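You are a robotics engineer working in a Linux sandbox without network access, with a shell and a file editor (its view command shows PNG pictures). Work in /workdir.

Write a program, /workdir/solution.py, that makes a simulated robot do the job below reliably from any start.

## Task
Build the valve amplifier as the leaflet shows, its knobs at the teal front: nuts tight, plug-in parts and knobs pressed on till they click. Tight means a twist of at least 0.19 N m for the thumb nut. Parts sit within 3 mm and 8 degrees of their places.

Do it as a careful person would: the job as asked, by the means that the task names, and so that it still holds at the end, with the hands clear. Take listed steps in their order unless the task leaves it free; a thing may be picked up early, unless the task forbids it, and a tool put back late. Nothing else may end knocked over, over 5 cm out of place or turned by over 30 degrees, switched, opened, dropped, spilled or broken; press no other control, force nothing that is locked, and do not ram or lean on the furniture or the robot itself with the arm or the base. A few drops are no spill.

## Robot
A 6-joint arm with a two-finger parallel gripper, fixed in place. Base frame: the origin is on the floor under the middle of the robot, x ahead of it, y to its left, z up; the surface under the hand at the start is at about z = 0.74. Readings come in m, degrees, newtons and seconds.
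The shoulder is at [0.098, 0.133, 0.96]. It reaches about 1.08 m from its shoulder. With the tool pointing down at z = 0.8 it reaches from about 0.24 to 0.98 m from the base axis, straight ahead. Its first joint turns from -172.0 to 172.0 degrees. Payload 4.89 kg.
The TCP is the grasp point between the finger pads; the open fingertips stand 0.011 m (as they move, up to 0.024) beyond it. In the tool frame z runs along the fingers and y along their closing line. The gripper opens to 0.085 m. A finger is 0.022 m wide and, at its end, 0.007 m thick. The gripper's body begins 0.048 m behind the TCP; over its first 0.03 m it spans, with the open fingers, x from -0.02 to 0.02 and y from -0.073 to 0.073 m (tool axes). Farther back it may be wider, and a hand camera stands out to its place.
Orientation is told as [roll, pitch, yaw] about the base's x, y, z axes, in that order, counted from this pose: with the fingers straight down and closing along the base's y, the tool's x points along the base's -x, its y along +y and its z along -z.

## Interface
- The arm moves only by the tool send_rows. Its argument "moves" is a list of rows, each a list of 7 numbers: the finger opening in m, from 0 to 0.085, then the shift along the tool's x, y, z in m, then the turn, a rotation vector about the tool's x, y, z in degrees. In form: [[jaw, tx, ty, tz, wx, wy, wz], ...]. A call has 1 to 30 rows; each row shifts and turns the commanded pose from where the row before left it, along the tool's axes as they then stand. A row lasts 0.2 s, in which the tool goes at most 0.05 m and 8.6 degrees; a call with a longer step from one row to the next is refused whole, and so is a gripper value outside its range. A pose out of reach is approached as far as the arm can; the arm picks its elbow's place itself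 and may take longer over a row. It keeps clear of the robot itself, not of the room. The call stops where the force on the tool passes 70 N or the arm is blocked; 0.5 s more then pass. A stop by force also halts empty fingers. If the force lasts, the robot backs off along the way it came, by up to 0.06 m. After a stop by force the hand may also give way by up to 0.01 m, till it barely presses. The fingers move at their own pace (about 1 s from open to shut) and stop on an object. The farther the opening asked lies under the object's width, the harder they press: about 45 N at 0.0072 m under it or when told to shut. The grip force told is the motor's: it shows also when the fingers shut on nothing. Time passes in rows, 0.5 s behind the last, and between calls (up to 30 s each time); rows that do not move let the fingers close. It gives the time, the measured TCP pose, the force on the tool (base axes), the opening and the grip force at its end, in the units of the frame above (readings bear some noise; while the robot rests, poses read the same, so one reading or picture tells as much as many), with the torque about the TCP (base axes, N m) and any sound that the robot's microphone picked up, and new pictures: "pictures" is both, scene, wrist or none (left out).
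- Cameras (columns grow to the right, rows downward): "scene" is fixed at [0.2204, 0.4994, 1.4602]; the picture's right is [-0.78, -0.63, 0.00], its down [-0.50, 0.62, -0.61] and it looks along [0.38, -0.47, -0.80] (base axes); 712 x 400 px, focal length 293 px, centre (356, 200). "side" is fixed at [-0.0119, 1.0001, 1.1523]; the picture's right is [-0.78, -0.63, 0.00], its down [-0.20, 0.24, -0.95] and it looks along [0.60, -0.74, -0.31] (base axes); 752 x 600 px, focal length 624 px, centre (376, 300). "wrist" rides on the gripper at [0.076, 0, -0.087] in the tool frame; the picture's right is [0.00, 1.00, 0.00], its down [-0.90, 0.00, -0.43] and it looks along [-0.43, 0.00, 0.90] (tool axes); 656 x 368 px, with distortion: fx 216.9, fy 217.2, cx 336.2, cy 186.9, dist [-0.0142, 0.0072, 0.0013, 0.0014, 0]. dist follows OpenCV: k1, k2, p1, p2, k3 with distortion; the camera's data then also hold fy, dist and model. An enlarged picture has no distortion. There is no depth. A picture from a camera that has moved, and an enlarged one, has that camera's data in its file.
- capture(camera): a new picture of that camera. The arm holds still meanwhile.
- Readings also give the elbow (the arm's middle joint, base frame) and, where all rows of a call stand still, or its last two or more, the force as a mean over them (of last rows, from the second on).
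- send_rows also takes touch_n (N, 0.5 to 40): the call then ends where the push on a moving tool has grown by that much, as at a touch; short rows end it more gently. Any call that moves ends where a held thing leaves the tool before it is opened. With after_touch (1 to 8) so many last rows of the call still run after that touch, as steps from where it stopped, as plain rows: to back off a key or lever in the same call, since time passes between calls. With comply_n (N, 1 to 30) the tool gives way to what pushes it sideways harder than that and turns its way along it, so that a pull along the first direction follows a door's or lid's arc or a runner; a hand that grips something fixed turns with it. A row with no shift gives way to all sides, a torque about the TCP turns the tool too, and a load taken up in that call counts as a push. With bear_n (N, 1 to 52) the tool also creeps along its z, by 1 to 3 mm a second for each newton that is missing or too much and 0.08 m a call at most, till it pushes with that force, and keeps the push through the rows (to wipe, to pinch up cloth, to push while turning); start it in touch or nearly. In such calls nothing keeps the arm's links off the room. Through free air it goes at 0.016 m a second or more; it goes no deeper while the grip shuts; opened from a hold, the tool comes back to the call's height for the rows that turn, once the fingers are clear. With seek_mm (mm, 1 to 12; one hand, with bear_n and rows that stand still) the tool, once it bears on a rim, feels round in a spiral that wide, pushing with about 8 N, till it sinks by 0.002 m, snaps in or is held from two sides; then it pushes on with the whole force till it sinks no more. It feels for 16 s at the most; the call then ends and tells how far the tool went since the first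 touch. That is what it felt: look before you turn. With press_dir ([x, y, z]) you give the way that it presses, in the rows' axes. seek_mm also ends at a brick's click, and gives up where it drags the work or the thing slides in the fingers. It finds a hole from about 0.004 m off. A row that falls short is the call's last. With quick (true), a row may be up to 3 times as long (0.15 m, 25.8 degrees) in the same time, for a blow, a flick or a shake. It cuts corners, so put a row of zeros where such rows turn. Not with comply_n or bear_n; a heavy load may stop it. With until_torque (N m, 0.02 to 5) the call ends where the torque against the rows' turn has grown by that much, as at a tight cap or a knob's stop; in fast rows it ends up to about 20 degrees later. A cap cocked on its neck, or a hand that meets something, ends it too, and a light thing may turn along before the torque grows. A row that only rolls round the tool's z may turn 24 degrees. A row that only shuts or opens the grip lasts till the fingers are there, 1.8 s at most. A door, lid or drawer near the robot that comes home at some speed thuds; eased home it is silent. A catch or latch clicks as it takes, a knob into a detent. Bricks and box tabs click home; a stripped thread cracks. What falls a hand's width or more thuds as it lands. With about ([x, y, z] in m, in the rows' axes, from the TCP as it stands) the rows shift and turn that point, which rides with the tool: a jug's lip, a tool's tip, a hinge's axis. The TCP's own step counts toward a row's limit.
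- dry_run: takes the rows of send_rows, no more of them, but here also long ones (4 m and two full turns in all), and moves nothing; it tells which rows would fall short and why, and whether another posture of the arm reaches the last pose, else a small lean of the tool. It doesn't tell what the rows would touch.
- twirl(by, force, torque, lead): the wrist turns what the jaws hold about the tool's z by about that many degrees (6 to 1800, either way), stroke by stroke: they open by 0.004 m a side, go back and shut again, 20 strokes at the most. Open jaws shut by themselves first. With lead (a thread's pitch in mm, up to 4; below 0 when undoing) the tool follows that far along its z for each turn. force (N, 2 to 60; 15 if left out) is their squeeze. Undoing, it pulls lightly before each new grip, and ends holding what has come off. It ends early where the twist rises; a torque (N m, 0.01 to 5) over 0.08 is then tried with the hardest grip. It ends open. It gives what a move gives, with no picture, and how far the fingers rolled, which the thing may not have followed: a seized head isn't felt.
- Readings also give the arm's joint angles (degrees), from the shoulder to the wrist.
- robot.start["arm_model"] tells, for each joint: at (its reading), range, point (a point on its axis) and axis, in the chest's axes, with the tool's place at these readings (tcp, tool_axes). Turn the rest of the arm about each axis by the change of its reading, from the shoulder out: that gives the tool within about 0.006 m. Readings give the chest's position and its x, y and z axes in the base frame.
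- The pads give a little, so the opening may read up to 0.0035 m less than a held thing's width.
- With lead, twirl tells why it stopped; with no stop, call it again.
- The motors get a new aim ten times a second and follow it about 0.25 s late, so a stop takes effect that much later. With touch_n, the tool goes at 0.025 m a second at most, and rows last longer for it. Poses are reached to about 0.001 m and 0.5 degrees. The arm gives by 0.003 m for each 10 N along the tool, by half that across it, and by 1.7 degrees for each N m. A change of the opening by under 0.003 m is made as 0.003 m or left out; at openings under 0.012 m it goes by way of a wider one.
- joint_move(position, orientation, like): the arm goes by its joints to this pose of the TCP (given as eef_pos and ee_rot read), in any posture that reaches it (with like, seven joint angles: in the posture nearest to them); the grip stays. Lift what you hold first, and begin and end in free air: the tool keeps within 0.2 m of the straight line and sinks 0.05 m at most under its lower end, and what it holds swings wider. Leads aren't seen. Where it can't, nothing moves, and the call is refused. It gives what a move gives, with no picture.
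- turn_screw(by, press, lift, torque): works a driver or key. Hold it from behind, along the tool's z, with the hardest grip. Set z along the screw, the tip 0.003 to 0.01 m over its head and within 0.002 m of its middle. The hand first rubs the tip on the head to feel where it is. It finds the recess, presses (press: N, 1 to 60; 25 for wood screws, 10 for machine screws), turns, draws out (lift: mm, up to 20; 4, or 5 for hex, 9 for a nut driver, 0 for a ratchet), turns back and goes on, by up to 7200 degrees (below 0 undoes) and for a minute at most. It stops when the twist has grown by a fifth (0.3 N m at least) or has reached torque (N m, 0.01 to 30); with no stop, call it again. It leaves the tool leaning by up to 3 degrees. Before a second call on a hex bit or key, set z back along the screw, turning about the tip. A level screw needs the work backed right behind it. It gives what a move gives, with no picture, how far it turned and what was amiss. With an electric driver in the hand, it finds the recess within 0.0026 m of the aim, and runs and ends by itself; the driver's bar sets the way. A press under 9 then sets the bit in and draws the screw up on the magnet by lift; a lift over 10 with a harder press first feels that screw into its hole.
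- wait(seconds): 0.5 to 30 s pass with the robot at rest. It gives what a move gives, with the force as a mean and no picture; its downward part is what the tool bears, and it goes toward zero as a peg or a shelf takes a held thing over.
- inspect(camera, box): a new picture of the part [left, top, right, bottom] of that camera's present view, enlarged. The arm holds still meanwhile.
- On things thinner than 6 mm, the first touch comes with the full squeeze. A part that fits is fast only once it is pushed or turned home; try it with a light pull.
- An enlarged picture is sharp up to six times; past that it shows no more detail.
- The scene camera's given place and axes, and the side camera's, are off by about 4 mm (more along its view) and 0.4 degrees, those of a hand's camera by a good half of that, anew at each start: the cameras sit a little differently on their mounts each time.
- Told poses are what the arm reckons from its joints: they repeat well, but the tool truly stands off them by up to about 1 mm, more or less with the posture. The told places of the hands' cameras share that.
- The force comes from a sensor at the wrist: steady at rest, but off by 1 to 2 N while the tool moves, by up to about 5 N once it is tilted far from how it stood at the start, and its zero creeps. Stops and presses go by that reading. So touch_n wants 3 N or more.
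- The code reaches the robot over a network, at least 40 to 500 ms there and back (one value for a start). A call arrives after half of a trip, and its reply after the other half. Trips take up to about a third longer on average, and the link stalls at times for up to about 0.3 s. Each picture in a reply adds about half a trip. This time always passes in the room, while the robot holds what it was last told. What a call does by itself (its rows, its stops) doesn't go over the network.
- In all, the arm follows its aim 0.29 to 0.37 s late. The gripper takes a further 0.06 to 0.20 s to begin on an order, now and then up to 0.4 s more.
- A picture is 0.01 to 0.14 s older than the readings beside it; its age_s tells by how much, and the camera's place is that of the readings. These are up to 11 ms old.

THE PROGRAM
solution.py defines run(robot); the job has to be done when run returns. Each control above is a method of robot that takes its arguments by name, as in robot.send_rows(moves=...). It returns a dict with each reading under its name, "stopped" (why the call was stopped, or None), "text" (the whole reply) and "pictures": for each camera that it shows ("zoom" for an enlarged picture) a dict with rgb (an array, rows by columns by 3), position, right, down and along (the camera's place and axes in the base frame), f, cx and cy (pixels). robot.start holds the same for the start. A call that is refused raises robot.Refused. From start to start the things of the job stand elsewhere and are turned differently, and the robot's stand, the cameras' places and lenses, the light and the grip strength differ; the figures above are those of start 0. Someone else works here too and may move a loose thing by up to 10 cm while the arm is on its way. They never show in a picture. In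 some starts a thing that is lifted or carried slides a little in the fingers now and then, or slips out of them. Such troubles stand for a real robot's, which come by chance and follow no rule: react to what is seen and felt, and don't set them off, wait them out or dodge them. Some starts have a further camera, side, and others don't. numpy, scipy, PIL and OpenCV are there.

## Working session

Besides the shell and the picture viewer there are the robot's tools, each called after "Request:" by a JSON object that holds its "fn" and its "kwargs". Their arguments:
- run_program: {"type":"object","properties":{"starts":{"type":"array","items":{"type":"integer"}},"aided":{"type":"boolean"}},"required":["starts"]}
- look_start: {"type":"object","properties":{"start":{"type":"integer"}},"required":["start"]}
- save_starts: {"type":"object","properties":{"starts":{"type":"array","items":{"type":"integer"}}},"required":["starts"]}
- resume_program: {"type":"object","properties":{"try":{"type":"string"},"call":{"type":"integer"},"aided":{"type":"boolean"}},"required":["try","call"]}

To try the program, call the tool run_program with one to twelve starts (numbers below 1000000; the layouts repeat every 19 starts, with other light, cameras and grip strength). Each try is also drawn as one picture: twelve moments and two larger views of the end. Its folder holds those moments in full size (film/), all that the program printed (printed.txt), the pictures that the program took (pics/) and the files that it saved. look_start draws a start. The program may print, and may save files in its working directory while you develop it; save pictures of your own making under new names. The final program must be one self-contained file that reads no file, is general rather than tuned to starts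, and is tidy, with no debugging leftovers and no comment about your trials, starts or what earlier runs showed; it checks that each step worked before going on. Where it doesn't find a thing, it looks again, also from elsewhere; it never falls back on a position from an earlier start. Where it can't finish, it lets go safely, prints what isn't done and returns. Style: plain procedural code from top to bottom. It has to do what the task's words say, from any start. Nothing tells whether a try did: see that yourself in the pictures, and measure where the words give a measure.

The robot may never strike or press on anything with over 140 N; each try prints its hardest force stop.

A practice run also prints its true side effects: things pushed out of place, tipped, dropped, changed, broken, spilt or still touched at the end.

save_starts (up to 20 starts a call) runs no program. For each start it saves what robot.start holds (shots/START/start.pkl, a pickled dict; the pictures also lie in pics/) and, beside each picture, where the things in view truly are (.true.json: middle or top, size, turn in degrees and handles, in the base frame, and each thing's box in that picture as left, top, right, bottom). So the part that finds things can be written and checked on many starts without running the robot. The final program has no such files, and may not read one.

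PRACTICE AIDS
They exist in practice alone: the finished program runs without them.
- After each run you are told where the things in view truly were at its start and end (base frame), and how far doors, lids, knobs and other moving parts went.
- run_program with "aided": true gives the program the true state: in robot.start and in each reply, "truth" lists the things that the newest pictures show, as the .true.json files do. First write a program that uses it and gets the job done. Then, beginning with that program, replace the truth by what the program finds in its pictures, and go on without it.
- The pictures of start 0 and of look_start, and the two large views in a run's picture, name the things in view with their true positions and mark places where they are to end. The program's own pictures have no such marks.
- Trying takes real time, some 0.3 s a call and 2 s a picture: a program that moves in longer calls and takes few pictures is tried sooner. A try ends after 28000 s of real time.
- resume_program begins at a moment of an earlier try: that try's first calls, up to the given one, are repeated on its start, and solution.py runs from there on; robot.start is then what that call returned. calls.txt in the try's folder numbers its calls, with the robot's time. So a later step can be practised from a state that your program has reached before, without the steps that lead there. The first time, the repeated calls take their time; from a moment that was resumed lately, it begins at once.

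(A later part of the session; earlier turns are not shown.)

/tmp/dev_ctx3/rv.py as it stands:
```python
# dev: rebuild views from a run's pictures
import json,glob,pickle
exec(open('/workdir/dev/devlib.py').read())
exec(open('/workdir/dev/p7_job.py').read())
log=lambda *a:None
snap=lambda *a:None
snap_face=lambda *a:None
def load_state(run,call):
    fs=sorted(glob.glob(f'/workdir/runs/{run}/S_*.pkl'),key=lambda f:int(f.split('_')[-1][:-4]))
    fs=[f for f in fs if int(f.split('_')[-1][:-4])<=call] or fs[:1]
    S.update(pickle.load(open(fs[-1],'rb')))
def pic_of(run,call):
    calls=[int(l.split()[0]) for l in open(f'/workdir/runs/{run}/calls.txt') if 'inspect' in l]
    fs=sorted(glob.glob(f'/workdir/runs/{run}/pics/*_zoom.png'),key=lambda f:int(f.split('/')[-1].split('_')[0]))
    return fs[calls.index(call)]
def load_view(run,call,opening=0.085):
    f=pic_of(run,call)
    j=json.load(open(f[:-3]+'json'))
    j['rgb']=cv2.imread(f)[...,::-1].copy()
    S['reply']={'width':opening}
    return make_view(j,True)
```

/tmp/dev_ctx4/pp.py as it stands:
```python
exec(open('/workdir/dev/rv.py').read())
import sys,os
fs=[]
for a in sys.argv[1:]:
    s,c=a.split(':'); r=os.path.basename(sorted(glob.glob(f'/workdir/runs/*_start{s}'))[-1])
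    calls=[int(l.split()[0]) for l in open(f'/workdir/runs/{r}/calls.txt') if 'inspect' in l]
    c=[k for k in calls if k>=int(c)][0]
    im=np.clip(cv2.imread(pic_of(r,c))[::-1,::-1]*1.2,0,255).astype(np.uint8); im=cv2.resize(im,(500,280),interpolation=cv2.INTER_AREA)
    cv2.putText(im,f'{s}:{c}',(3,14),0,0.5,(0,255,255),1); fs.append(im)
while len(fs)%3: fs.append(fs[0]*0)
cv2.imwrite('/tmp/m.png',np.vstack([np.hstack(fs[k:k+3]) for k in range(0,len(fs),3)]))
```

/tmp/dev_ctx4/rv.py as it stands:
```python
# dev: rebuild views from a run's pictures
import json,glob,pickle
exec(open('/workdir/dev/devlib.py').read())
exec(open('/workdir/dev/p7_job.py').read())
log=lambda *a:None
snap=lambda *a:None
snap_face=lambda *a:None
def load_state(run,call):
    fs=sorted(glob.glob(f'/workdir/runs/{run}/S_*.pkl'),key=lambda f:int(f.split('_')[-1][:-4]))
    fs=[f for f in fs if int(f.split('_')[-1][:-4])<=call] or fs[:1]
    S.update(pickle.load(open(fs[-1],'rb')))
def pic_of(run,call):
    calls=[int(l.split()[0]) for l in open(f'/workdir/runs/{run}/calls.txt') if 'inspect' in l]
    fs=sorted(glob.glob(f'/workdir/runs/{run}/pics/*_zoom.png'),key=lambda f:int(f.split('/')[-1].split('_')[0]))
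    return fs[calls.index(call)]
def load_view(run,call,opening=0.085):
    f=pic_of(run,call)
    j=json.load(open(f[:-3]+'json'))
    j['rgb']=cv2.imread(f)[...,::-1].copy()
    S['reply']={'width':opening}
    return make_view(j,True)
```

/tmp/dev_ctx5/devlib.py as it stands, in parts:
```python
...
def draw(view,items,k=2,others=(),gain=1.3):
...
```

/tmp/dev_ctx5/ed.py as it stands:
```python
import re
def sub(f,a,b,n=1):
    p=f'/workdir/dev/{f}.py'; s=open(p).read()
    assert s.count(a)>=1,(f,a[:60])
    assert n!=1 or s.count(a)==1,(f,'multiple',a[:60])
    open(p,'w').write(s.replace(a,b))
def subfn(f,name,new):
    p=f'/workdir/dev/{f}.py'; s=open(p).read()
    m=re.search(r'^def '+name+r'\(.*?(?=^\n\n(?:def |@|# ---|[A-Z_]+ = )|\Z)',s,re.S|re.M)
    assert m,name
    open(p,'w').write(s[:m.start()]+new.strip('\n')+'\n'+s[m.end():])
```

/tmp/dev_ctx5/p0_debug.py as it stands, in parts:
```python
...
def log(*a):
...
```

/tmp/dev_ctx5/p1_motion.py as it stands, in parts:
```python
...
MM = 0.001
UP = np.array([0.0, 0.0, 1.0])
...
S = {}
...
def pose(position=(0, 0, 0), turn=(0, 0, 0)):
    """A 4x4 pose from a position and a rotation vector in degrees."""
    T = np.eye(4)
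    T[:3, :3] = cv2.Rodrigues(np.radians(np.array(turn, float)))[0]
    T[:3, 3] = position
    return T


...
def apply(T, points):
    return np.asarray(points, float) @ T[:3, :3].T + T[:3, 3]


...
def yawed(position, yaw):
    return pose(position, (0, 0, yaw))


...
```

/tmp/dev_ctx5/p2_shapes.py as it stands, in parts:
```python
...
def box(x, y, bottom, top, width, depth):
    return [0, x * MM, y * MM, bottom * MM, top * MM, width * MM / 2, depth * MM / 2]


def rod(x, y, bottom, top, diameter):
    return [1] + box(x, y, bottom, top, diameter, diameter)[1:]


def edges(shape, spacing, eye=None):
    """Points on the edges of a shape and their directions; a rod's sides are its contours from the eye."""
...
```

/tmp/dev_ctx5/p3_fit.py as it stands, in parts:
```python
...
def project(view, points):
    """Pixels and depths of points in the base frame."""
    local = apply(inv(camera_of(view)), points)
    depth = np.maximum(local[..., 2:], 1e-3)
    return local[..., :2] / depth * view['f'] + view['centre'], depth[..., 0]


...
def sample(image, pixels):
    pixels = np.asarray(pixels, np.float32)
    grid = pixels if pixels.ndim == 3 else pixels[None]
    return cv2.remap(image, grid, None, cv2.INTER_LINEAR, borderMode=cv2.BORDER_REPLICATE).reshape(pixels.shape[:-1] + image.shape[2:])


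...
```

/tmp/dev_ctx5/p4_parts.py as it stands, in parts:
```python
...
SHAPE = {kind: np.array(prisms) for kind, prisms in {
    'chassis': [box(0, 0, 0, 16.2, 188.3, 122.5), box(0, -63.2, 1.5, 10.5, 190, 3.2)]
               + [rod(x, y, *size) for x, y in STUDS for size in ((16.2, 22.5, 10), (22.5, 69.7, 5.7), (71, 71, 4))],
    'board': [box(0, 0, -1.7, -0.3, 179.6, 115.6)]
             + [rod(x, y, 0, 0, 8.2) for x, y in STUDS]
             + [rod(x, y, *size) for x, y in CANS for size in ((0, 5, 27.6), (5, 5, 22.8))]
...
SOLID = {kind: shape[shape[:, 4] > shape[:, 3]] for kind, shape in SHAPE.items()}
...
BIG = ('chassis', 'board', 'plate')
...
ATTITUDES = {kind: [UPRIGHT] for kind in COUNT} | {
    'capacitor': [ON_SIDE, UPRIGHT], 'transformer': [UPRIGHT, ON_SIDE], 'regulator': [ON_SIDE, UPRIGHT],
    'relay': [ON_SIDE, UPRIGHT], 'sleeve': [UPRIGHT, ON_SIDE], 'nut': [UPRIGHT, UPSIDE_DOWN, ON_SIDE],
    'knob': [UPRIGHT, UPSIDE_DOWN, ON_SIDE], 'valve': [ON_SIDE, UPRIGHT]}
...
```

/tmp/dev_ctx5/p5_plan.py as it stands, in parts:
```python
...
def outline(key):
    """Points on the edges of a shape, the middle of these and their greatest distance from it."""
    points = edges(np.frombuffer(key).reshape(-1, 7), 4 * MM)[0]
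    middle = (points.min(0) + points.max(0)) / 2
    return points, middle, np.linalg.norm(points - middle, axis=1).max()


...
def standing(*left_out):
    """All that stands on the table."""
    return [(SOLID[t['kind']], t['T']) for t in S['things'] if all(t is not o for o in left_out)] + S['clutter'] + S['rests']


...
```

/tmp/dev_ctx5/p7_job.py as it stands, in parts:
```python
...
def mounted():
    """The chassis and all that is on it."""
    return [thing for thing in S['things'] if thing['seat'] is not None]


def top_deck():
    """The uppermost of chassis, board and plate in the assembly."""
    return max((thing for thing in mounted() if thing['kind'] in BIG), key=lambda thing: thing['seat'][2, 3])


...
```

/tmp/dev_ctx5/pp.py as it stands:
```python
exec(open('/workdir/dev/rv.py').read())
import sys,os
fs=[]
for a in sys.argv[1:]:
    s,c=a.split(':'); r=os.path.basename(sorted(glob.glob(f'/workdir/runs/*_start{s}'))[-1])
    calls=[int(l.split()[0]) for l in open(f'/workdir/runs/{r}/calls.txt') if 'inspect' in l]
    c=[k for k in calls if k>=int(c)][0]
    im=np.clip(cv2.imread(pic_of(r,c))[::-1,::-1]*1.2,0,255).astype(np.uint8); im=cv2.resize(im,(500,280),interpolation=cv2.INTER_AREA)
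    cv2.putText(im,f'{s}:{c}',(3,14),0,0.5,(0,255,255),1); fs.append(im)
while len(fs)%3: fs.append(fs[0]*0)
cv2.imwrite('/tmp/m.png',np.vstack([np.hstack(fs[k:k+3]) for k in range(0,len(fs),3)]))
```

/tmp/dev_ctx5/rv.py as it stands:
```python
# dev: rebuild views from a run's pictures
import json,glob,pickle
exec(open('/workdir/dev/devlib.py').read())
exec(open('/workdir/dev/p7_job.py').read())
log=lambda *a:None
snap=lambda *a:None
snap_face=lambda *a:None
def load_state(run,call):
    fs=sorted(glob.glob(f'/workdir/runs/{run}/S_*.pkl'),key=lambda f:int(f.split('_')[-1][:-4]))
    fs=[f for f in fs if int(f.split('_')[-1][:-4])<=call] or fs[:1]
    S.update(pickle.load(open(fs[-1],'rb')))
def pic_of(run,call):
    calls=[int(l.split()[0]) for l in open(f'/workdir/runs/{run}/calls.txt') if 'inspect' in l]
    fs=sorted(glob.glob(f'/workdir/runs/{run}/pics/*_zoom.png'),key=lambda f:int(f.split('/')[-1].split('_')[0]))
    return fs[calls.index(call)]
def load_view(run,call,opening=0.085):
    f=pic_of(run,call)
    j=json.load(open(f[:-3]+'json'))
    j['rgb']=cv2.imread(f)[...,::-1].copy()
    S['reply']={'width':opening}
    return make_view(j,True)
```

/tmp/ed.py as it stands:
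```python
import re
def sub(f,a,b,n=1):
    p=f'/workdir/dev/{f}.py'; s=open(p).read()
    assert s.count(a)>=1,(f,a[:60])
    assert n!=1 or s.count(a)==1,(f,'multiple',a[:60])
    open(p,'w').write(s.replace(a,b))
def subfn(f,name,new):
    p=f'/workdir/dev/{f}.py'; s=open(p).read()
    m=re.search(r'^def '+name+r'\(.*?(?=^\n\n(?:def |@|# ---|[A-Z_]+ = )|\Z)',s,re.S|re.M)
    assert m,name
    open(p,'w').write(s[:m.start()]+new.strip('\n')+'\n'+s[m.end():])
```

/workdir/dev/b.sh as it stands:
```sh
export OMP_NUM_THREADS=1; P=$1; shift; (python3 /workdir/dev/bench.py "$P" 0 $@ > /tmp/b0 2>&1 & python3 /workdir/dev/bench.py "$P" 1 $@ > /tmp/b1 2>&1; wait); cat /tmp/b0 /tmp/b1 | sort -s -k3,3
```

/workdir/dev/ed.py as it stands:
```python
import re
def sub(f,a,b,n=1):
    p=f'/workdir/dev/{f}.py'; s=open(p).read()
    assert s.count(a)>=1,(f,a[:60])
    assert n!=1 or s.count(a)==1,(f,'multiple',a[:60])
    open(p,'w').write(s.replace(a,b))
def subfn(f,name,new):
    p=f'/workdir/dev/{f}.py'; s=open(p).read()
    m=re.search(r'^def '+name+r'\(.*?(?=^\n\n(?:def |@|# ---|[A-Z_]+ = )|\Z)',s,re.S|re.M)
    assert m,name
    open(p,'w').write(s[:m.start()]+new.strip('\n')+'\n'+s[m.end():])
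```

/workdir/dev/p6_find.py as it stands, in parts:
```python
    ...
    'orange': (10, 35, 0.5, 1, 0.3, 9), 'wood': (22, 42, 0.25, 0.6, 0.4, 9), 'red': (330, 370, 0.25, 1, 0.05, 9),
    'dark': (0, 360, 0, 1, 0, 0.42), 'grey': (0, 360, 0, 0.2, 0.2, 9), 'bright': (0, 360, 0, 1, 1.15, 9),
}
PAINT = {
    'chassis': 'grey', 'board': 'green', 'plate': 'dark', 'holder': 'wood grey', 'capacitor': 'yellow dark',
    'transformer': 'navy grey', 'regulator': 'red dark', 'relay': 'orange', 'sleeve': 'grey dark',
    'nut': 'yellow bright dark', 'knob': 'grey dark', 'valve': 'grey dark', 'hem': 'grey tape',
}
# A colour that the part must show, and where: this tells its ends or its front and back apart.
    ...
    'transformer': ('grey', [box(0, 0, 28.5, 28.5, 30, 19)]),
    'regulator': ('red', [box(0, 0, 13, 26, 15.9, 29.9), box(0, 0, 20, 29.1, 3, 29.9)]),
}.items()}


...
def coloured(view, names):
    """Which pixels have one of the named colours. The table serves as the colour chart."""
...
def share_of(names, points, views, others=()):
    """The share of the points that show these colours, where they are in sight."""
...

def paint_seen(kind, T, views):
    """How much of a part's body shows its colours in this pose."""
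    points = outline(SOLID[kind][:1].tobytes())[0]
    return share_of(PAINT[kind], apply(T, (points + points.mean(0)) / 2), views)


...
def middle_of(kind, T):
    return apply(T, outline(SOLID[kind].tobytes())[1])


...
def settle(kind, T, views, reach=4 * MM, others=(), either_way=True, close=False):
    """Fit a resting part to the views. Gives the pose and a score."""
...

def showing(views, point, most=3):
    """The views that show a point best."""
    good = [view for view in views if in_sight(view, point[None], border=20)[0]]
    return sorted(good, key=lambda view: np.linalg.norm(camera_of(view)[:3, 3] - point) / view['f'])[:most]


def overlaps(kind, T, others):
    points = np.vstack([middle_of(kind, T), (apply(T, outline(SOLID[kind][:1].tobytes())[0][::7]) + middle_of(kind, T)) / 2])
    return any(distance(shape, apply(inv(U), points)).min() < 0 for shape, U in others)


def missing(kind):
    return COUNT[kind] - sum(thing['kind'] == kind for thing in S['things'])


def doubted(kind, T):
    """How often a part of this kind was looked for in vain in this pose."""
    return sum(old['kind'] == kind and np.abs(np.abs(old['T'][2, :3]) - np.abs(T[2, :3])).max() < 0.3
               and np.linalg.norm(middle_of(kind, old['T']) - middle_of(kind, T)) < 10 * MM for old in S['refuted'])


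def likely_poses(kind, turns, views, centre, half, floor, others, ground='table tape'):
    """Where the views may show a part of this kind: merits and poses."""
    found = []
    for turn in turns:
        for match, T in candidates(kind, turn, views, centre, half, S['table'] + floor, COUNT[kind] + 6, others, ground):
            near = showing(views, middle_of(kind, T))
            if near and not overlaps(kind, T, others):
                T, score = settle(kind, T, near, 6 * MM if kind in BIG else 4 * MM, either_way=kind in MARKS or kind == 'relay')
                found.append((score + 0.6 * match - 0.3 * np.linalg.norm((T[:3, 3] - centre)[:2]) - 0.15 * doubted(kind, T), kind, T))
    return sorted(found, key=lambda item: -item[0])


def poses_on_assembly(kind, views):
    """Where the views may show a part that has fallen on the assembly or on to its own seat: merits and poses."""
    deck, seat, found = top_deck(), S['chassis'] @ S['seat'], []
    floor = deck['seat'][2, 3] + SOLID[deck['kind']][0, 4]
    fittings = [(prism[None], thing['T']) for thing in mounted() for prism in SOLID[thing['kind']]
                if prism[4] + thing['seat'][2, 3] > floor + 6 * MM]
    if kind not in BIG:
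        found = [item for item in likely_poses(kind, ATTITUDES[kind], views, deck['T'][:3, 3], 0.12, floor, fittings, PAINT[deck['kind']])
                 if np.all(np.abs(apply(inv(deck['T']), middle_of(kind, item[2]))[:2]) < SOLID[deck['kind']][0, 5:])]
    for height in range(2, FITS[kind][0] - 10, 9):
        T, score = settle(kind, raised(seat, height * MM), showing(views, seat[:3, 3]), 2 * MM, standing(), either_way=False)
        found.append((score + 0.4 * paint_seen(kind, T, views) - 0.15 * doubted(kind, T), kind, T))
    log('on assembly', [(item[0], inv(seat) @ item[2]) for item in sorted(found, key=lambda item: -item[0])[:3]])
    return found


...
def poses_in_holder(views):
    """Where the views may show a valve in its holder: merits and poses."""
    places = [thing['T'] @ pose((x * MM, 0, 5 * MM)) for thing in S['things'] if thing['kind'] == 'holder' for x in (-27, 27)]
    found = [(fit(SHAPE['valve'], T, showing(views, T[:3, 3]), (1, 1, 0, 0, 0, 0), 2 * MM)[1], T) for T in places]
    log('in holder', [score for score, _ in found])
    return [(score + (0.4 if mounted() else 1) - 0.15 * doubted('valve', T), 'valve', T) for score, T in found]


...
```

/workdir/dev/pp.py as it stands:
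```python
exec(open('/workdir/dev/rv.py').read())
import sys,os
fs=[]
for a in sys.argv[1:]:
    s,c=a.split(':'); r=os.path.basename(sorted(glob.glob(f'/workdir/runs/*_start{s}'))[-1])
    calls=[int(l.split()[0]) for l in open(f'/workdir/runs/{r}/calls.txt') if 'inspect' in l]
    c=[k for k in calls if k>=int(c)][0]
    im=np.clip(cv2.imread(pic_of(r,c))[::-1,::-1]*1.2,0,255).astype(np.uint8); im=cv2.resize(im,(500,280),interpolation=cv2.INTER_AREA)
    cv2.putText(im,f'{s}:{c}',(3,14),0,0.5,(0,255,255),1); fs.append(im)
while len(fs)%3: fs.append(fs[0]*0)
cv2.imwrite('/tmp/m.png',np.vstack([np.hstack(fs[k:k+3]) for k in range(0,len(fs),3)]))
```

View /tmp/m.png

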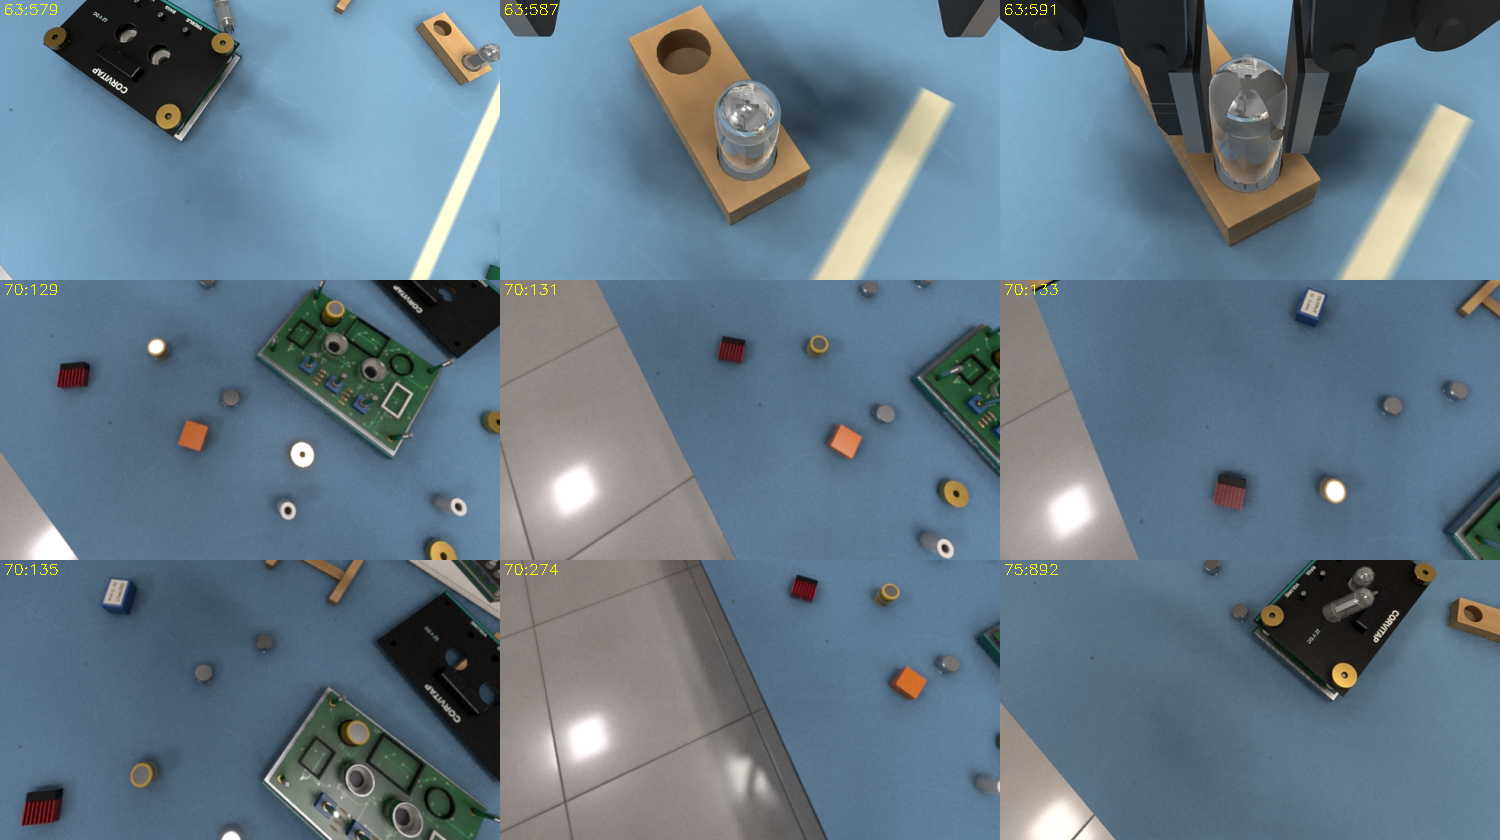

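```bash
cd /workdir; grep -n 'confirm valve\|plan valve\|trouble' runs/031_start63/log.txt | cut -c1-150 | tail -22;  grep  'confirm\|plan\|trouble\|lower\|press' runs/031_start75/log.txt | awk '{c=substr($2,2)+0} c>=770 && c<=925' | cut -c1-150
```

```text
225:   877 c414 trouble the fingers did not close on the nut
293:  1758 c567 plan valve True <0.0 0.0 64.2|23.5 178.5 0.0> <512.9 476.9 766.2|0.0 -0.0 49.4>
294:  1763 c569 confirm valve 0.83 0.75 [0.40 0.64 -0.0000]
299:  1777 c576 trouble the valve slipped out of the fingers
304:  1789 c585 plan valve True <0.0 0.0 64.2|46.6 173.9 0.0> <512.9 476.9 766.2|0.0 -0.0 64.4>
305:  1794 c587 confirm valve 0.81 0.87 [0.12 0.41 -0.0000]
315:  1832 c607 confirm valve 0.77 0.99 [42.63 56.84 -0.0000]
316:  1832 c607 plan valve False <-20.3 0.0 27.3|99.3 0.0 150.1> <574.9 346.9 752.2|90.7 52.4 -90.7>
317:  1838 c609 confirm valve 0.83 0.97 [0.03 0.47 -0.0000]
321:  1864 c622 confirm valve 0.77 0.98 [-1.16 0.23 -0.0000]
322:  1864 c622 plan valve False <-14.4 0.0 48.1|0.0 145.0 0.0> <557.8 317.4 741.2|0.0 0.0 40.0>
323:  1874 c625 confirm valve 0.69 0.97 [-1.06 0.30 -0.0000]
327:  1906 c639 confirm valve 0.16 0.15 [1.63 1.49 0.0000]
328:  1906 c639 trouble the valve is not where it was
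333:  1927 c652 confirm valve 0.69 0.97 [23.44 67.46 0.0000]
334:  1927 c652 plan valve False <-16.4 0.0 46.2|0.0 135.0 0.0> <605.8 269.4 741.2|0.0 0.0 20.0>
335:  1937 c655 confirm valve 0.71 0.95 [-0.73 -2.71 -0.0000]
339:  1968 c668 confirm valve 0.66 0.60 [0.99 0.93 -0.0000]
340:  1968 c668 plan valve True <0.0 0.0 64.2|127.3 -127.3 -0.0> <509.2 526.7 766.2|0.0 0.0 -40.8>
341:  1971 c670 confirm valve 0.66 0.82 [-1.12 1.75 -0.0000]
379:  2081 c731 trouble the knob slipped out of the fingers
426:  2346 c851 trouble the knob is not where it was
  2042 c774 trouble the nut slipped out of the fingers
  2067 c787 confirm nut 0.62 0.88 [0.17 0.62 0.0000]
  2067 c787 plan nut False <-17.5 0.0 6.8|-69.3 69.3 -69.3> <617.4 168.1 752.5|69.3 69.3 -69.3>
  2071 c789 confirm nut 0.77 0.90 [-0.17 0.05 -0.0000]
  2087 c796 lower 0.10 [-1.20 1.20 0.80] True
  2098 c802 confirm nut 0.68 0.84 [-1.06 0.49 0.0000]
  2098 c802 plan nut False <-15.1 0.0 27.3|166.3 0.0 68.9> <441.5 113.3 740.3|-0.0 -0.0 -160.0>
  2102 c804 confirm nut 0.87 0.55 [0.13 -0.07 0.0000]
  2120 c811 lower -1.25 [-3.60 1.20 0.80] True
  2133 c817 confirm nut 0.62 0.97 [-0.48 0.08 -0.0000]
  2133 c817 plan nut True <0.0 0.0 27.6|155.9 -90.0 0.0> <517.0 251.2 801.3|0.0 0.0 -92.3>
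  2138 c819 confirm nut 0.87 0.95 [0.22 0.10 -0.0000]
  2161 c830 lower 6.60 [-0.70 1.40 0.20] True
  2354 c856 confirm valve 0.62 0.85 [-0.17 0.54 0.0000]
  2354 c856 plan valve True <0.0 0.0 64.2|178.5 23.5 0.0> <624.1 296.5 765.3|-0.0 0.0 -152.1>
  2360 c858 confirm valve 0.80 0.85 [-0.0062 0.20 -0.0000]
  2382 c869 lower 4.00 [-1.40 1.00 1.00] True
  2384 c870 press 10 {} <-0.1 0.6 3.8|-0.1 -0.2 0.1> [-3.30 0.60 9.20] False None
  2386 c871 press 36 {} <0.4 0.8 2.7|0.0 -0.0 0.0> [-10.30 -3.90 36.00] True None
  2401 c878 confirm valve 0.64 0.78 [-0.05 0.07 0.0000]
  2401 c878 plan valve True <0.0 0.0 64.2|142.8 109.6 0.0> <574.0 298.0 765.3|0.0 -0.0 162.5>
  2405 c880 confirm valve 0.79 0.81 [-1.04 0.06 -0.0000]
  2420 c887 trouble the valve slipped out of the fingers
  2442 c900 confirm valve 0.20 0.35 [0.13 -0.04 -0.0000]
  2442 c900 trouble the valve is not where it was
  2466 c913 confirm valve 0.18 0.34 [-0.46 0.23 0.0000]
  2466 c913 trouble the valve is not where it was
```

```bash
cd /workdir; python3 dev/pp.py 63:605 63:607 63:622 63:637 63:668 75:900 75:785 75:802 63:759; ls runs/031_start75/d2442*
```

```text
runs/031_start75/d2442_147_valve.jpg
```

View /tmp/m.png

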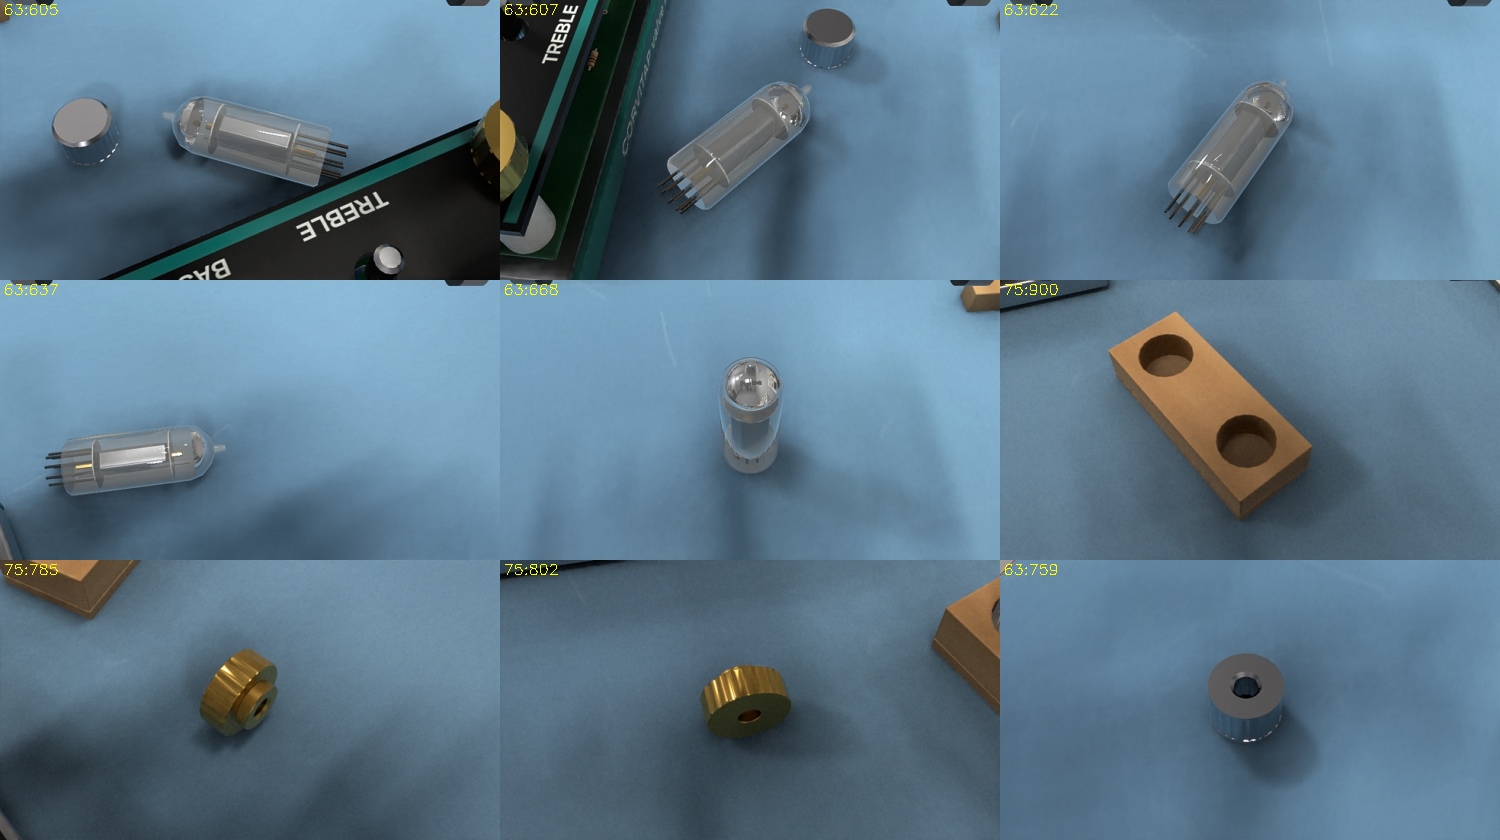

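```bash
cd /workdir; python3 - <<'E'
exec(open('/workdir/dev/ed.py').read())
sub('p6_find',"""    'dark': (0, 360, 0, 1, 0, 0.42), 'grey': (0, 360, 0, 0.2, 0.2, 9), 'bright': (0, 360, 0, 1, 1.15, 9),
}
PAINT = {
    'chassis': 'grey', 'board': 'green', 'plate': 'dark', 'holder': 'wood grey', 'capacitor': 'yellow dark',
    'transformer': 'navy grey', 'regulator': 'red dark', 'relay': 'orange', 'sleeve': 'grey dark',
    'nut': 'yellow bright dark', 'knob': 'grey dark', 'valve': 'grey dark', 'hem': 'grey tape',
}""","""    'dark': (0, 360, 0, 1, 0, 0.42), 'grey': (0, 360, 0, 0.2, 0.2, 9), 'metal': (0, 360, 0, 0.2, 0.42, 9),
    'bright': (0, 360, 0, 1, 1.15, 9),
}
# A part's colours; it always shows some of the first.
PAINT = {
    'chassis': 'grey', 'board': 'green', 'plate': 'dark', 'holder': 'wood grey', 'capacitor': 'yellow metal bright',
    'transformer': 'navy grey', 'regulator': 'red dark', 'relay': 'orange', 'sleeve': 'metal dark',
    'nut': 'yellow bright dark', 'knob': 'grey dark', 'valve': 'metal dark', 'hem': 'grey tape',
}""")
sub('p6_find',"""box(0, 0, 20, 29.1, 3, 29.9)]),
""","""box(0, 0, 20, 29.1, 3, 29.9)]),
    'valve': ('dark', [rod(0, 0, 1, 5, 12)]),
""")
subfn('p6_find','paint_seen','''
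def paint_seen(kind, T, views, others=()):
    """How surely a part's first colour shows where this pose puts it, from 0 to 1."""
    points, middle, _ = outline(SOLID[kind][:1].tobytes())
    points = np.vstack([middle + k * (points - middle) for k in (0.4, 0.85)])
    return min(1, 3 * share_of(PAINT[kind].split()[0], apply(T, points), views, others))
''')
sub('p6_find','''def showing(views''','''def outline_misfit(kind, centres, turns, views):
    """For many poses of a part's body at once, how badly its outline meets that of its colours in the views."""
    _, middle, radius = outline(SOLID[kind][:1].tobytes())
    points = centres[:, None] + (edges(SOLID[kind][:1], radius / 2)[0] - middle) @ turns.as_matrix().transpose(0, 2, 1)
    misfit = np.maximum(0, S['table'] - points[..., 2].min(1)) / radius
    compass = np.array([yawed((0, 0, 0), angle)[:2, 0] for angle in range(0, 360, 30)])
    for view in views:
        pixels, depth = project(view, points)
        size = radius * view['f'] / depth.mean()
        if kind not in view:
            own = cv2.morphologyEx(np.uint8(coloured(view, PAINT[kind])), cv2.MORPH_CLOSE, np.ones((int(size / 4) + 1,) * 2))
            view[kind] = cv2.distanceTransform(1 - own, cv2.DIST_L2, 5) - cv2.distanceTransform(own, cv2.DIST_L2, 5)
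        outside = np.clip(sample(view[kind], pixels) / size, -0.3, 0.3)
        misfit += np.maximum(outside, 0).mean(1) + np.abs(np.take_along_axis(outside, (pixels @ compass.T).argmax(1), 1)).mean(1)
    return misfit


def settle_askew(kind, T, views, others=(), climbers=40, steps=24):
    """Fit a part that may lie at any slant near this pose: first to its colours by a random search, then to the edges."""
    _, middle, radius = outline(SOLID[kind][:1].tobytes())
    dice, spread = S['dice'], 0.25 if kind in BIG else 0.6
    centres = apply(T, middle) + dice.uniform(0, 0.6 * radius, (climbers, 1)) * UP
    turns = Rotation.from_rotvec(dice.normal(0, spread, (climbers, 3))) * Rotation.from_matrix(T[:3, :3])
    for size in np.geomspace(0.25, 0.015, 30):
        noise = dice.normal(0, size, (climbers * steps, 6)) * (np.arange(climbers * steps) % steps > 0)[:, None]
        parents = np.repeat(np.arange(climbers), steps)
        centres, turns = centres[parents] + 0.6 * radius * noise[:, :3], Rotation.from_rotvec(noise[:, 3:]) * turns[parents]
        misfit = outline_misfit(kind, centres, turns, views).reshape(climbers, steps)
        best = (np.arange(climbers) * steps + misfit.argmin(1))[np.argsort(misfit.min(1))]
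        centres, turns = centres[best], turns[best]
    starts = [pose(centre, turn) @ pose(-middle) for centre, turn in zip(centres[:24:3], turns.as_rotvec(degrees=True)[:24:3])]
    return max((settle(kind, start, views, 6 * MM if kind in BIG else 2 * MM, others) for start in starts), key=lambda result: result[1])


def showing(views''')
E
cat > /tmp/t1.py <<'E'
exec(open('/workdir/dev/rv.py').read())
import time
ims=[]
for run,c,kind,calls in (('031_start58',269,'relay',(272,274,276,278)),('031_start58',269,'relay',(280,)),('031_start61',54,'board',(57,59,61,63)),('031_start68',54,'board',(57,59,61,63))):
    S.clear();load_state(run,c)
    ins=[int(l.split()[0]) for l in open(f'/workdir/runs/{run}/calls.txt') if 'inspect' in l]
    wide=[load_view(run,k) for k in [k for k in ins if k>c][:4]]
    views=wide if len(calls)>1 else [load_view(run,calls[0])]
    f=likely_poses(kind,ATTITUDES[kind],wide,S['lost'][kind],0.3,12*MM*(kind in BIG),[] if kind in BIG else standing())
    print([(round(m,2),middle_of(kind,T)) for m,k,T in f[:3]])
    for rep in range(3):
        t=time.time();T,s=settle_askew(kind,f[0][2],showing(views,middle_of(kind,f[0][2]),4))
        print(run,round(s,2),middle_of(kind,T),T[2,:3],round(time.time()-t,1))
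    for v in showing(views,middle_of(kind,T),2): ims.append(cv2.resize(draw(v,[(SHAPE[kind],T)],2),(656,368),interpolation=cv2.INTER_AREA))
while len(ims)%2: ims.append(ims[0]*0)
cv2.imwrite('/tmp/m.png',np.vstack([np.hstack(ims[k:k+2]) for k in range(0,len(ims),2)]))
E
python3 /tmp/t1.py
```

```text
[(np.float64(1.01), array([ 0.449, -0.57 ,  0.75 ])), (np.float64(0.86), array([ 0.45 , -0.57 ,  0.753]))]
031_start58 0.69 [ 0.449 -0.573  0.756] [ 0.046  0.999 -0.016] 0.5
031_start58 0.67 [ 0.449 -0.573  0.756] [-0.032 -0.999 -0.025] 0.5
031_start58 0.69 [ 0.446 -0.572  0.756] [-0.174  0.276 -0.945] 0.5
[(np.float64(1.01), array([ 0.449, -0.57 ,  0.75 ])), (np.float64(0.86), array([ 0.45 , -0.57 ,  0.753]))]
031_start58 0.74 [ 0.446 -0.57   0.759] [-0.968 -0.143  0.207] 0.5
031_start58 0.76 [ 0.446 -0.57   0.759] [-0.964  0.163 -0.209] 0.5
031_start58 0.73 [ 0.446 -0.57   0.759] [-0.966 -0.154  0.207] 0.5
[(np.float64(0.54), array([0.481, 0.494, 0.778])), (np.float64(0.53), array([0.467, 0.511, 0.776])), (np.float64(0.5), array([0.505, 0.471, 0.777]))]
031_start61 0.85 [0.468 0.479 0.81 ] [-0.003  0.521  0.853] 2.9
031_start61 0.85 [0.468 0.479 0.809] [-0.003  0.521  0.853] 2.9
031_start61 0.85 [0.468 0.479 0.81 ] [-0.003  0.521  0.853] 2.9
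[(np.float64(0.56), array([0.375, 0.645, 0.778])), (np.float64(0.51), array([0.343, 0.652, 0.778]))]
031_start68 0.86 [0.356 0.66  0.809] [0.527 0.001 0.85 ] 2.1
031_start68 0.85 [0.356 0.66  0.809] [0.528 0.    0.849] 2.0
031_start68 0.87 [0.356 0.66  0.809] [ 0.527 -0.001  0.85 ] 2.1
```

View /tmp/m.png

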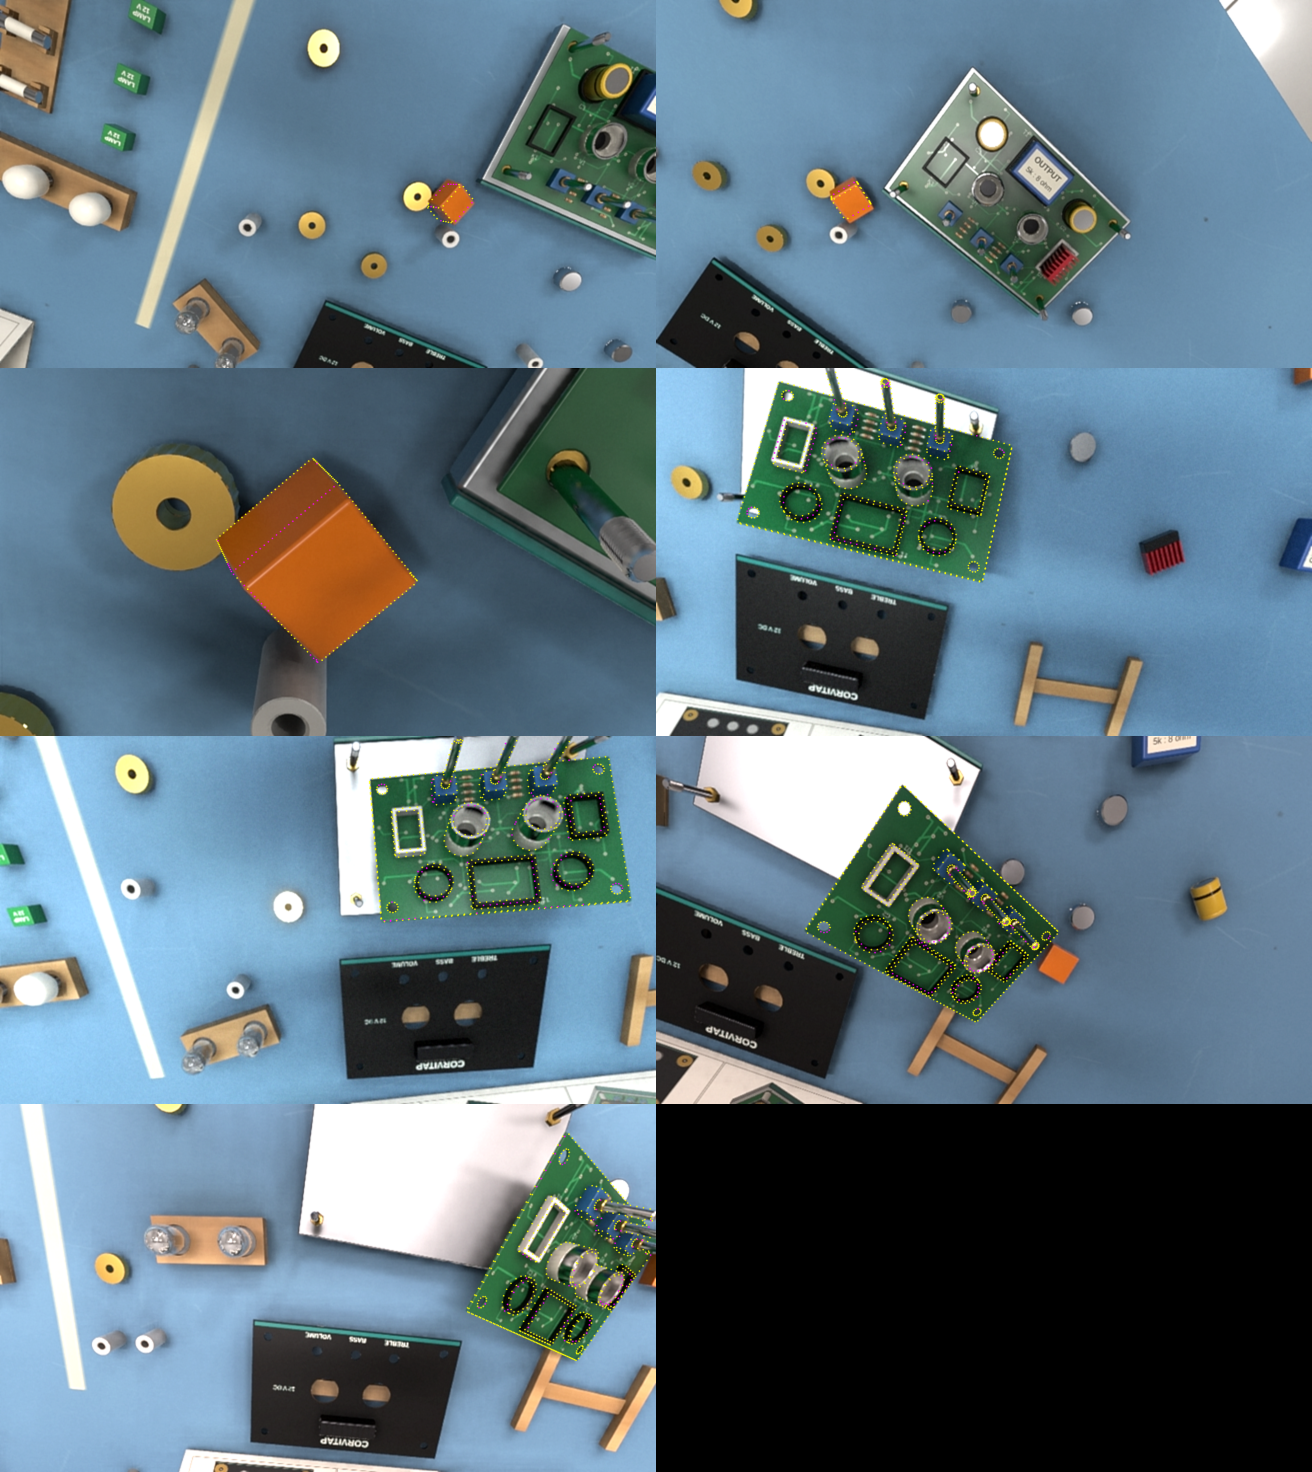

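```bash
cd /workdir; python3 - <<'E'
exec(open('/workdir/dev/ed.py').read())
sub('p6_find',"def outline_misfit(kind, centres, turns, views):","def outline_misfit(kind, centres, turns, views, paint):")
sub('p6_find',"""        if kind not in view:
            own = cv2.morphologyEx(np.uint8(coloured(view, PAINT[kind])), cv2.MORPH_CLOSE, np.ones((int(size / 4) + 1,) * 2))
            view[kind] = cv2.distanceTransform(1 - own, cv2.DIST_L2, 5) - cv2.distanceTransform(own, cv2.DIST_L2, 5)
        outside = np.clip(sample(view[kind], pixels) / size, -0.3, 0.3)""","""        if (kind, paint) not in view:
            own = cv2.morphologyEx(np.uint8(coloured(view, paint)), cv2.MORPH_CLOSE, np.ones((int(size / 4) + 1,) * 2))
            view[kind, paint] = cv2.distanceTransform(1 - own, cv2.DIST_L2, 5) - cv2.distanceTransform(own, cv2.DIST_L2, 5)
        outside = np.clip(sample(view[kind, paint], pixels) / size, -0.3, 0.3)""")
sub('p6_find',"""    dice, spread = S['dice'], 0.25 if kind in BIG else 0.6
""","""    dice, spread = S['dice'], 0.25 if kind in BIG else 1
    paint = PAINT[kind].replace(PAINT[top_deck()['kind']], '')
""")
sub('p6_find',"outline_misfit(kind, centres, turns, views).reshape","outline_misfit(kind, centres, turns, views, paint).reshape")
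sub('p6_find',"zip(centres[:24:3], turns.as_rotvec(degrees=True)[:24:3])]","zip(centres[:24:2], turns.as_rotvec(degrees=True)[:24:2])]")
sub('p6_find',"""                found.append((score + 0.6 * match - 0.3 * np.linalg.norm((T[:3, 3] - centre)[:2]) - 0.15 * doubted(kind, T), kind, T))
""","""                found.append((merit_of(kind, T, near, score + 0.6 * match) - 0.3 * np.linalg.norm((T[:3, 3] - centre)[:2]), kind, T))
""")
sub('p6_find',"def likely_poses(",'''def merit_of(kind, T, views, score):
    """A score, less for a pose in which the part's colour is wanting or in which it was looked for in vain."""
    return score - 0.4 * (1 - paint_seen(kind, T, views, standing() if kind not in BIG else ())) - 0.15 * doubted(kind, T)


def likely_poses(''')
sub('p6_find',"found.append((score + 0.4 * paint_seen(kind, T, views) - 0.15 * doubted(kind, T), kind, T))","found.append((merit_of(kind, T, views, score + 0.4), kind, T))")
sub('p6_find',"return [(score + (0.4 if mounted() else 1) - 0.15 * doubted('valve', T), 'valve', T) for score, T in found]","return [(merit_of('valve', T, views, score + (0.5 if mounted() else 1)), 'valve', T) for score, T in found]")
subfn('p6_find','search','''
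def poses_askew(kind, found, views):
    """Where the views may show a part at a slant, near the likeliest of these poses: merits and poses."""
    askew, tried = [], []
    for _, _, T in sorted(found, key=lambda item: -item[0]):
        near = showing(views, middle_of(kind, T), 4)
        if len(tried) < 3 and near and not overlaps(kind, T, tried):
            tried.append((SOLID[kind], T))
            T, score = settle_askew(kind, T, near)
            if kind in BIG or not overlaps(kind, T, [(SOLID[thing['kind']], thing['T']) for thing in S['things']]):
                askew.append((merit_of(kind, T, near, score + 0.3), kind, T))
    log('askew', [(item[0], item[2]) for item in askew])
    return askew


def search(kinds, views, centre, half, attitudes=3, least=0.75):
    """Look in the views for the missing parts of these kinds and add the likeliest to the things."""
    found, taken = [], [(SOLID[thing['kind']], thing['T']) for thing in S['things'] if thing['kind'] == 'valve']
    for kind in filter(missing, kinds):
        floor = 12 * MM if kind in ('board', 'plate') else 0
        others = [(SOLID[thing['kind']], thing['T']) for thing in S['things'] if thing['kind'] in BIG] if kind in BIG else standing()
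        poses = likely_poses(kind, ATTITUDES[kind][:attitudes], views, centre, half, floor, others)
        poses += poses_in_holder(views) if kind == 'valve' else []
        if mounted() and kind == S['kind']:
            poses += poses_on_assembly(kind, views)
            poses += poses_askew(kind, poses, views) if sum(merit > 1.2 for merit, _, _ in poses) < missing(kind) else []
        found += poses
    log('ranked', sorted(found, key=lambda item: -item[0])) if 'robot' not in S else None
    for merit, kind, T in sorted(found, key=lambda item: -item[0]):
        if missing(kind) > 0 and merit > least and not overlaps(kind, T, taken):
            taken.append((SOLID[kind], T))
            S['things'].append({'kind': kind, 'T': T, 'seat': None, 'known': attitudes == 1 and kind in ('sleeve', 'nut', 'knob', 'valve')})
            log('found', kind, merit, T)
''')
E
sed -i "s|^KNOWN=.*|KNOWN={('031_start69',531):(.716,.2,.774),('031_start61',54):(.468,.479,.81),('031_start68',54):(.356,.66,.809)}|" dev/bench.py; sh dev/b.sh '031*'
```

```text
68 54 board 4 tilt None true 1.17 false 0.54 best err 0 tilt 32 t12
73 53 board 2 tilt 1 true 1.16 false 1.07 best err 2 tilt 1 t1
75 56 board 4 tilt 0 true 1.30 false 0.81 best err 1 tilt 0 t1
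61 54 board 4 tilt None true 1.15 false 0.75 best err 1 tilt 31 t15
58 79 capac 4 tilt 90 true 1.42 false 0.70 best err 1 tilt 90 t1
70 126 capac 4 tilt 0 true 0.94 false 0.69 best err 1 tilt 180 t3
71 94 capac 4 tilt 0 true 0.84 false 0.58 best err 1 tilt 0 t3
72 108 capac 4 tilt 0 true 1.21 false 0.47 best err 1 tilt 0 t1
75 160 capac 4 tilt 0 true 1.07 false 0.63 best err 1 tilt 0 t3
71 173 capac 4 tilt 99 true 1.16 false 0.51 best err 1 tilt 97 t4
73 173 capac 4 tilt 90 true 1.43 false 0.66 best err 2 tilt 90 t1
75 102 capac 4 tilt 0 true 1.07 false 0.72 best err 1 tilt 0 t3
63 731 knob 4 tilt 180 true 1.49 false 0.69 best err 2 tilt 180 t1
74 679 knob 4 tilt 0 true 1.11 false 0.91 best err 1 tilt 179 t4
69 439 nut 4 tilt None true 1.39 false 0.42 best err 1 tilt 0 t1
74 439 nut 4 tilt None true 1.45 false 0.55 best err 1 tilt 0 t1
75 599 nut 4 tilt None true 1.44 false 0.61 best err 1 tilt 0 t1
75 774 nut 4 tilt None true 0.00 false 0.64 best err 9 tilt 90 t1
74 382 nut 4 tilt None true 0.00 false 0.42 best err 13 tilt 180 t1
74 533 nut 4 tilt None true 1.15 false 0.65 best err 1 tilt 0 t2
75 660 nut 4 tilt None true 1.04 false 0.57 best err 13 tilt 180 t1
74 206 regul 4 tilt 0 true 1.29 false 0.74 best err 1 tilt 0 t2
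58 212 regul 4 tilt 90 true 1.33 false 0.48 best err 3 tilt 90 t1
69 180 regul 4 tilt 90 true 1.37 false 0.50 best err 1 tilt 90 t2
70 378 regul 4 tilt 90 true 1.43 false 0.62 best err 0 tilt 90 t1
58 269 relay 4 tilt 79 true 1.01 false 0.58 best err 6 tilt 90 t4
71 298 relay 4 tilt 90 true 1.26 false 0.45 best err 1 tilt 90 t1
63 296 sleev 2 tilt 90 true 1.36 false 0.92 best err 2 tilt 90 t1
70 491 sleev 4 tilt 90 true 1.47 false 0.88 best err 0 tilt 90 t1
71 390 sleev 4 tilt 0 true 1.39 false 0.92 best err 1 tilt 0 t1
73 318 sleev 4 tilt 0 true 1.14 false 1.09 best err 2 tilt 0 t3
63 325 sleev 4 tilt 0 true 1.42 false 1.07 best err 1 tilt 0 t1
70 538 sleev 4 tilt 0 true 1.33 false 0.86 best err 1 tilt 0 t1
71 353 sleev 4 tilt 90 true 1.05 false 0.86 best err 1 tilt 89 t4
71 427 sleev 4 tilt 90 true 1.42 false 0.90 best err 1 tilt 90 t1
72 572 sleev 2 tilt 97 true 0.87 false 0.84 best err 1 tilt 90 t2
73 378 sleev 3 tilt 0 true 1.18 false 1.14 best err 2 tilt 0 t2
75 452 sleev 4 tilt 90 true 1.48 false 0.80 best err 1 tilt 90 t1
63 576 valve 4 tilt 90 true 1.17 false 0.98 best err 2 tilt 90 t4
74 583 valve 4 tilt 0 true 1.15 false 0.96 best err 2 tilt 0 t4
69 531 valve 4 tilt None true 0.88 false 0.91 best err 269 tilt 1 t4
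75 887 valve 4 tilt 0 true 0.72 false 0.96 best err 228 tilt 149 t4
```

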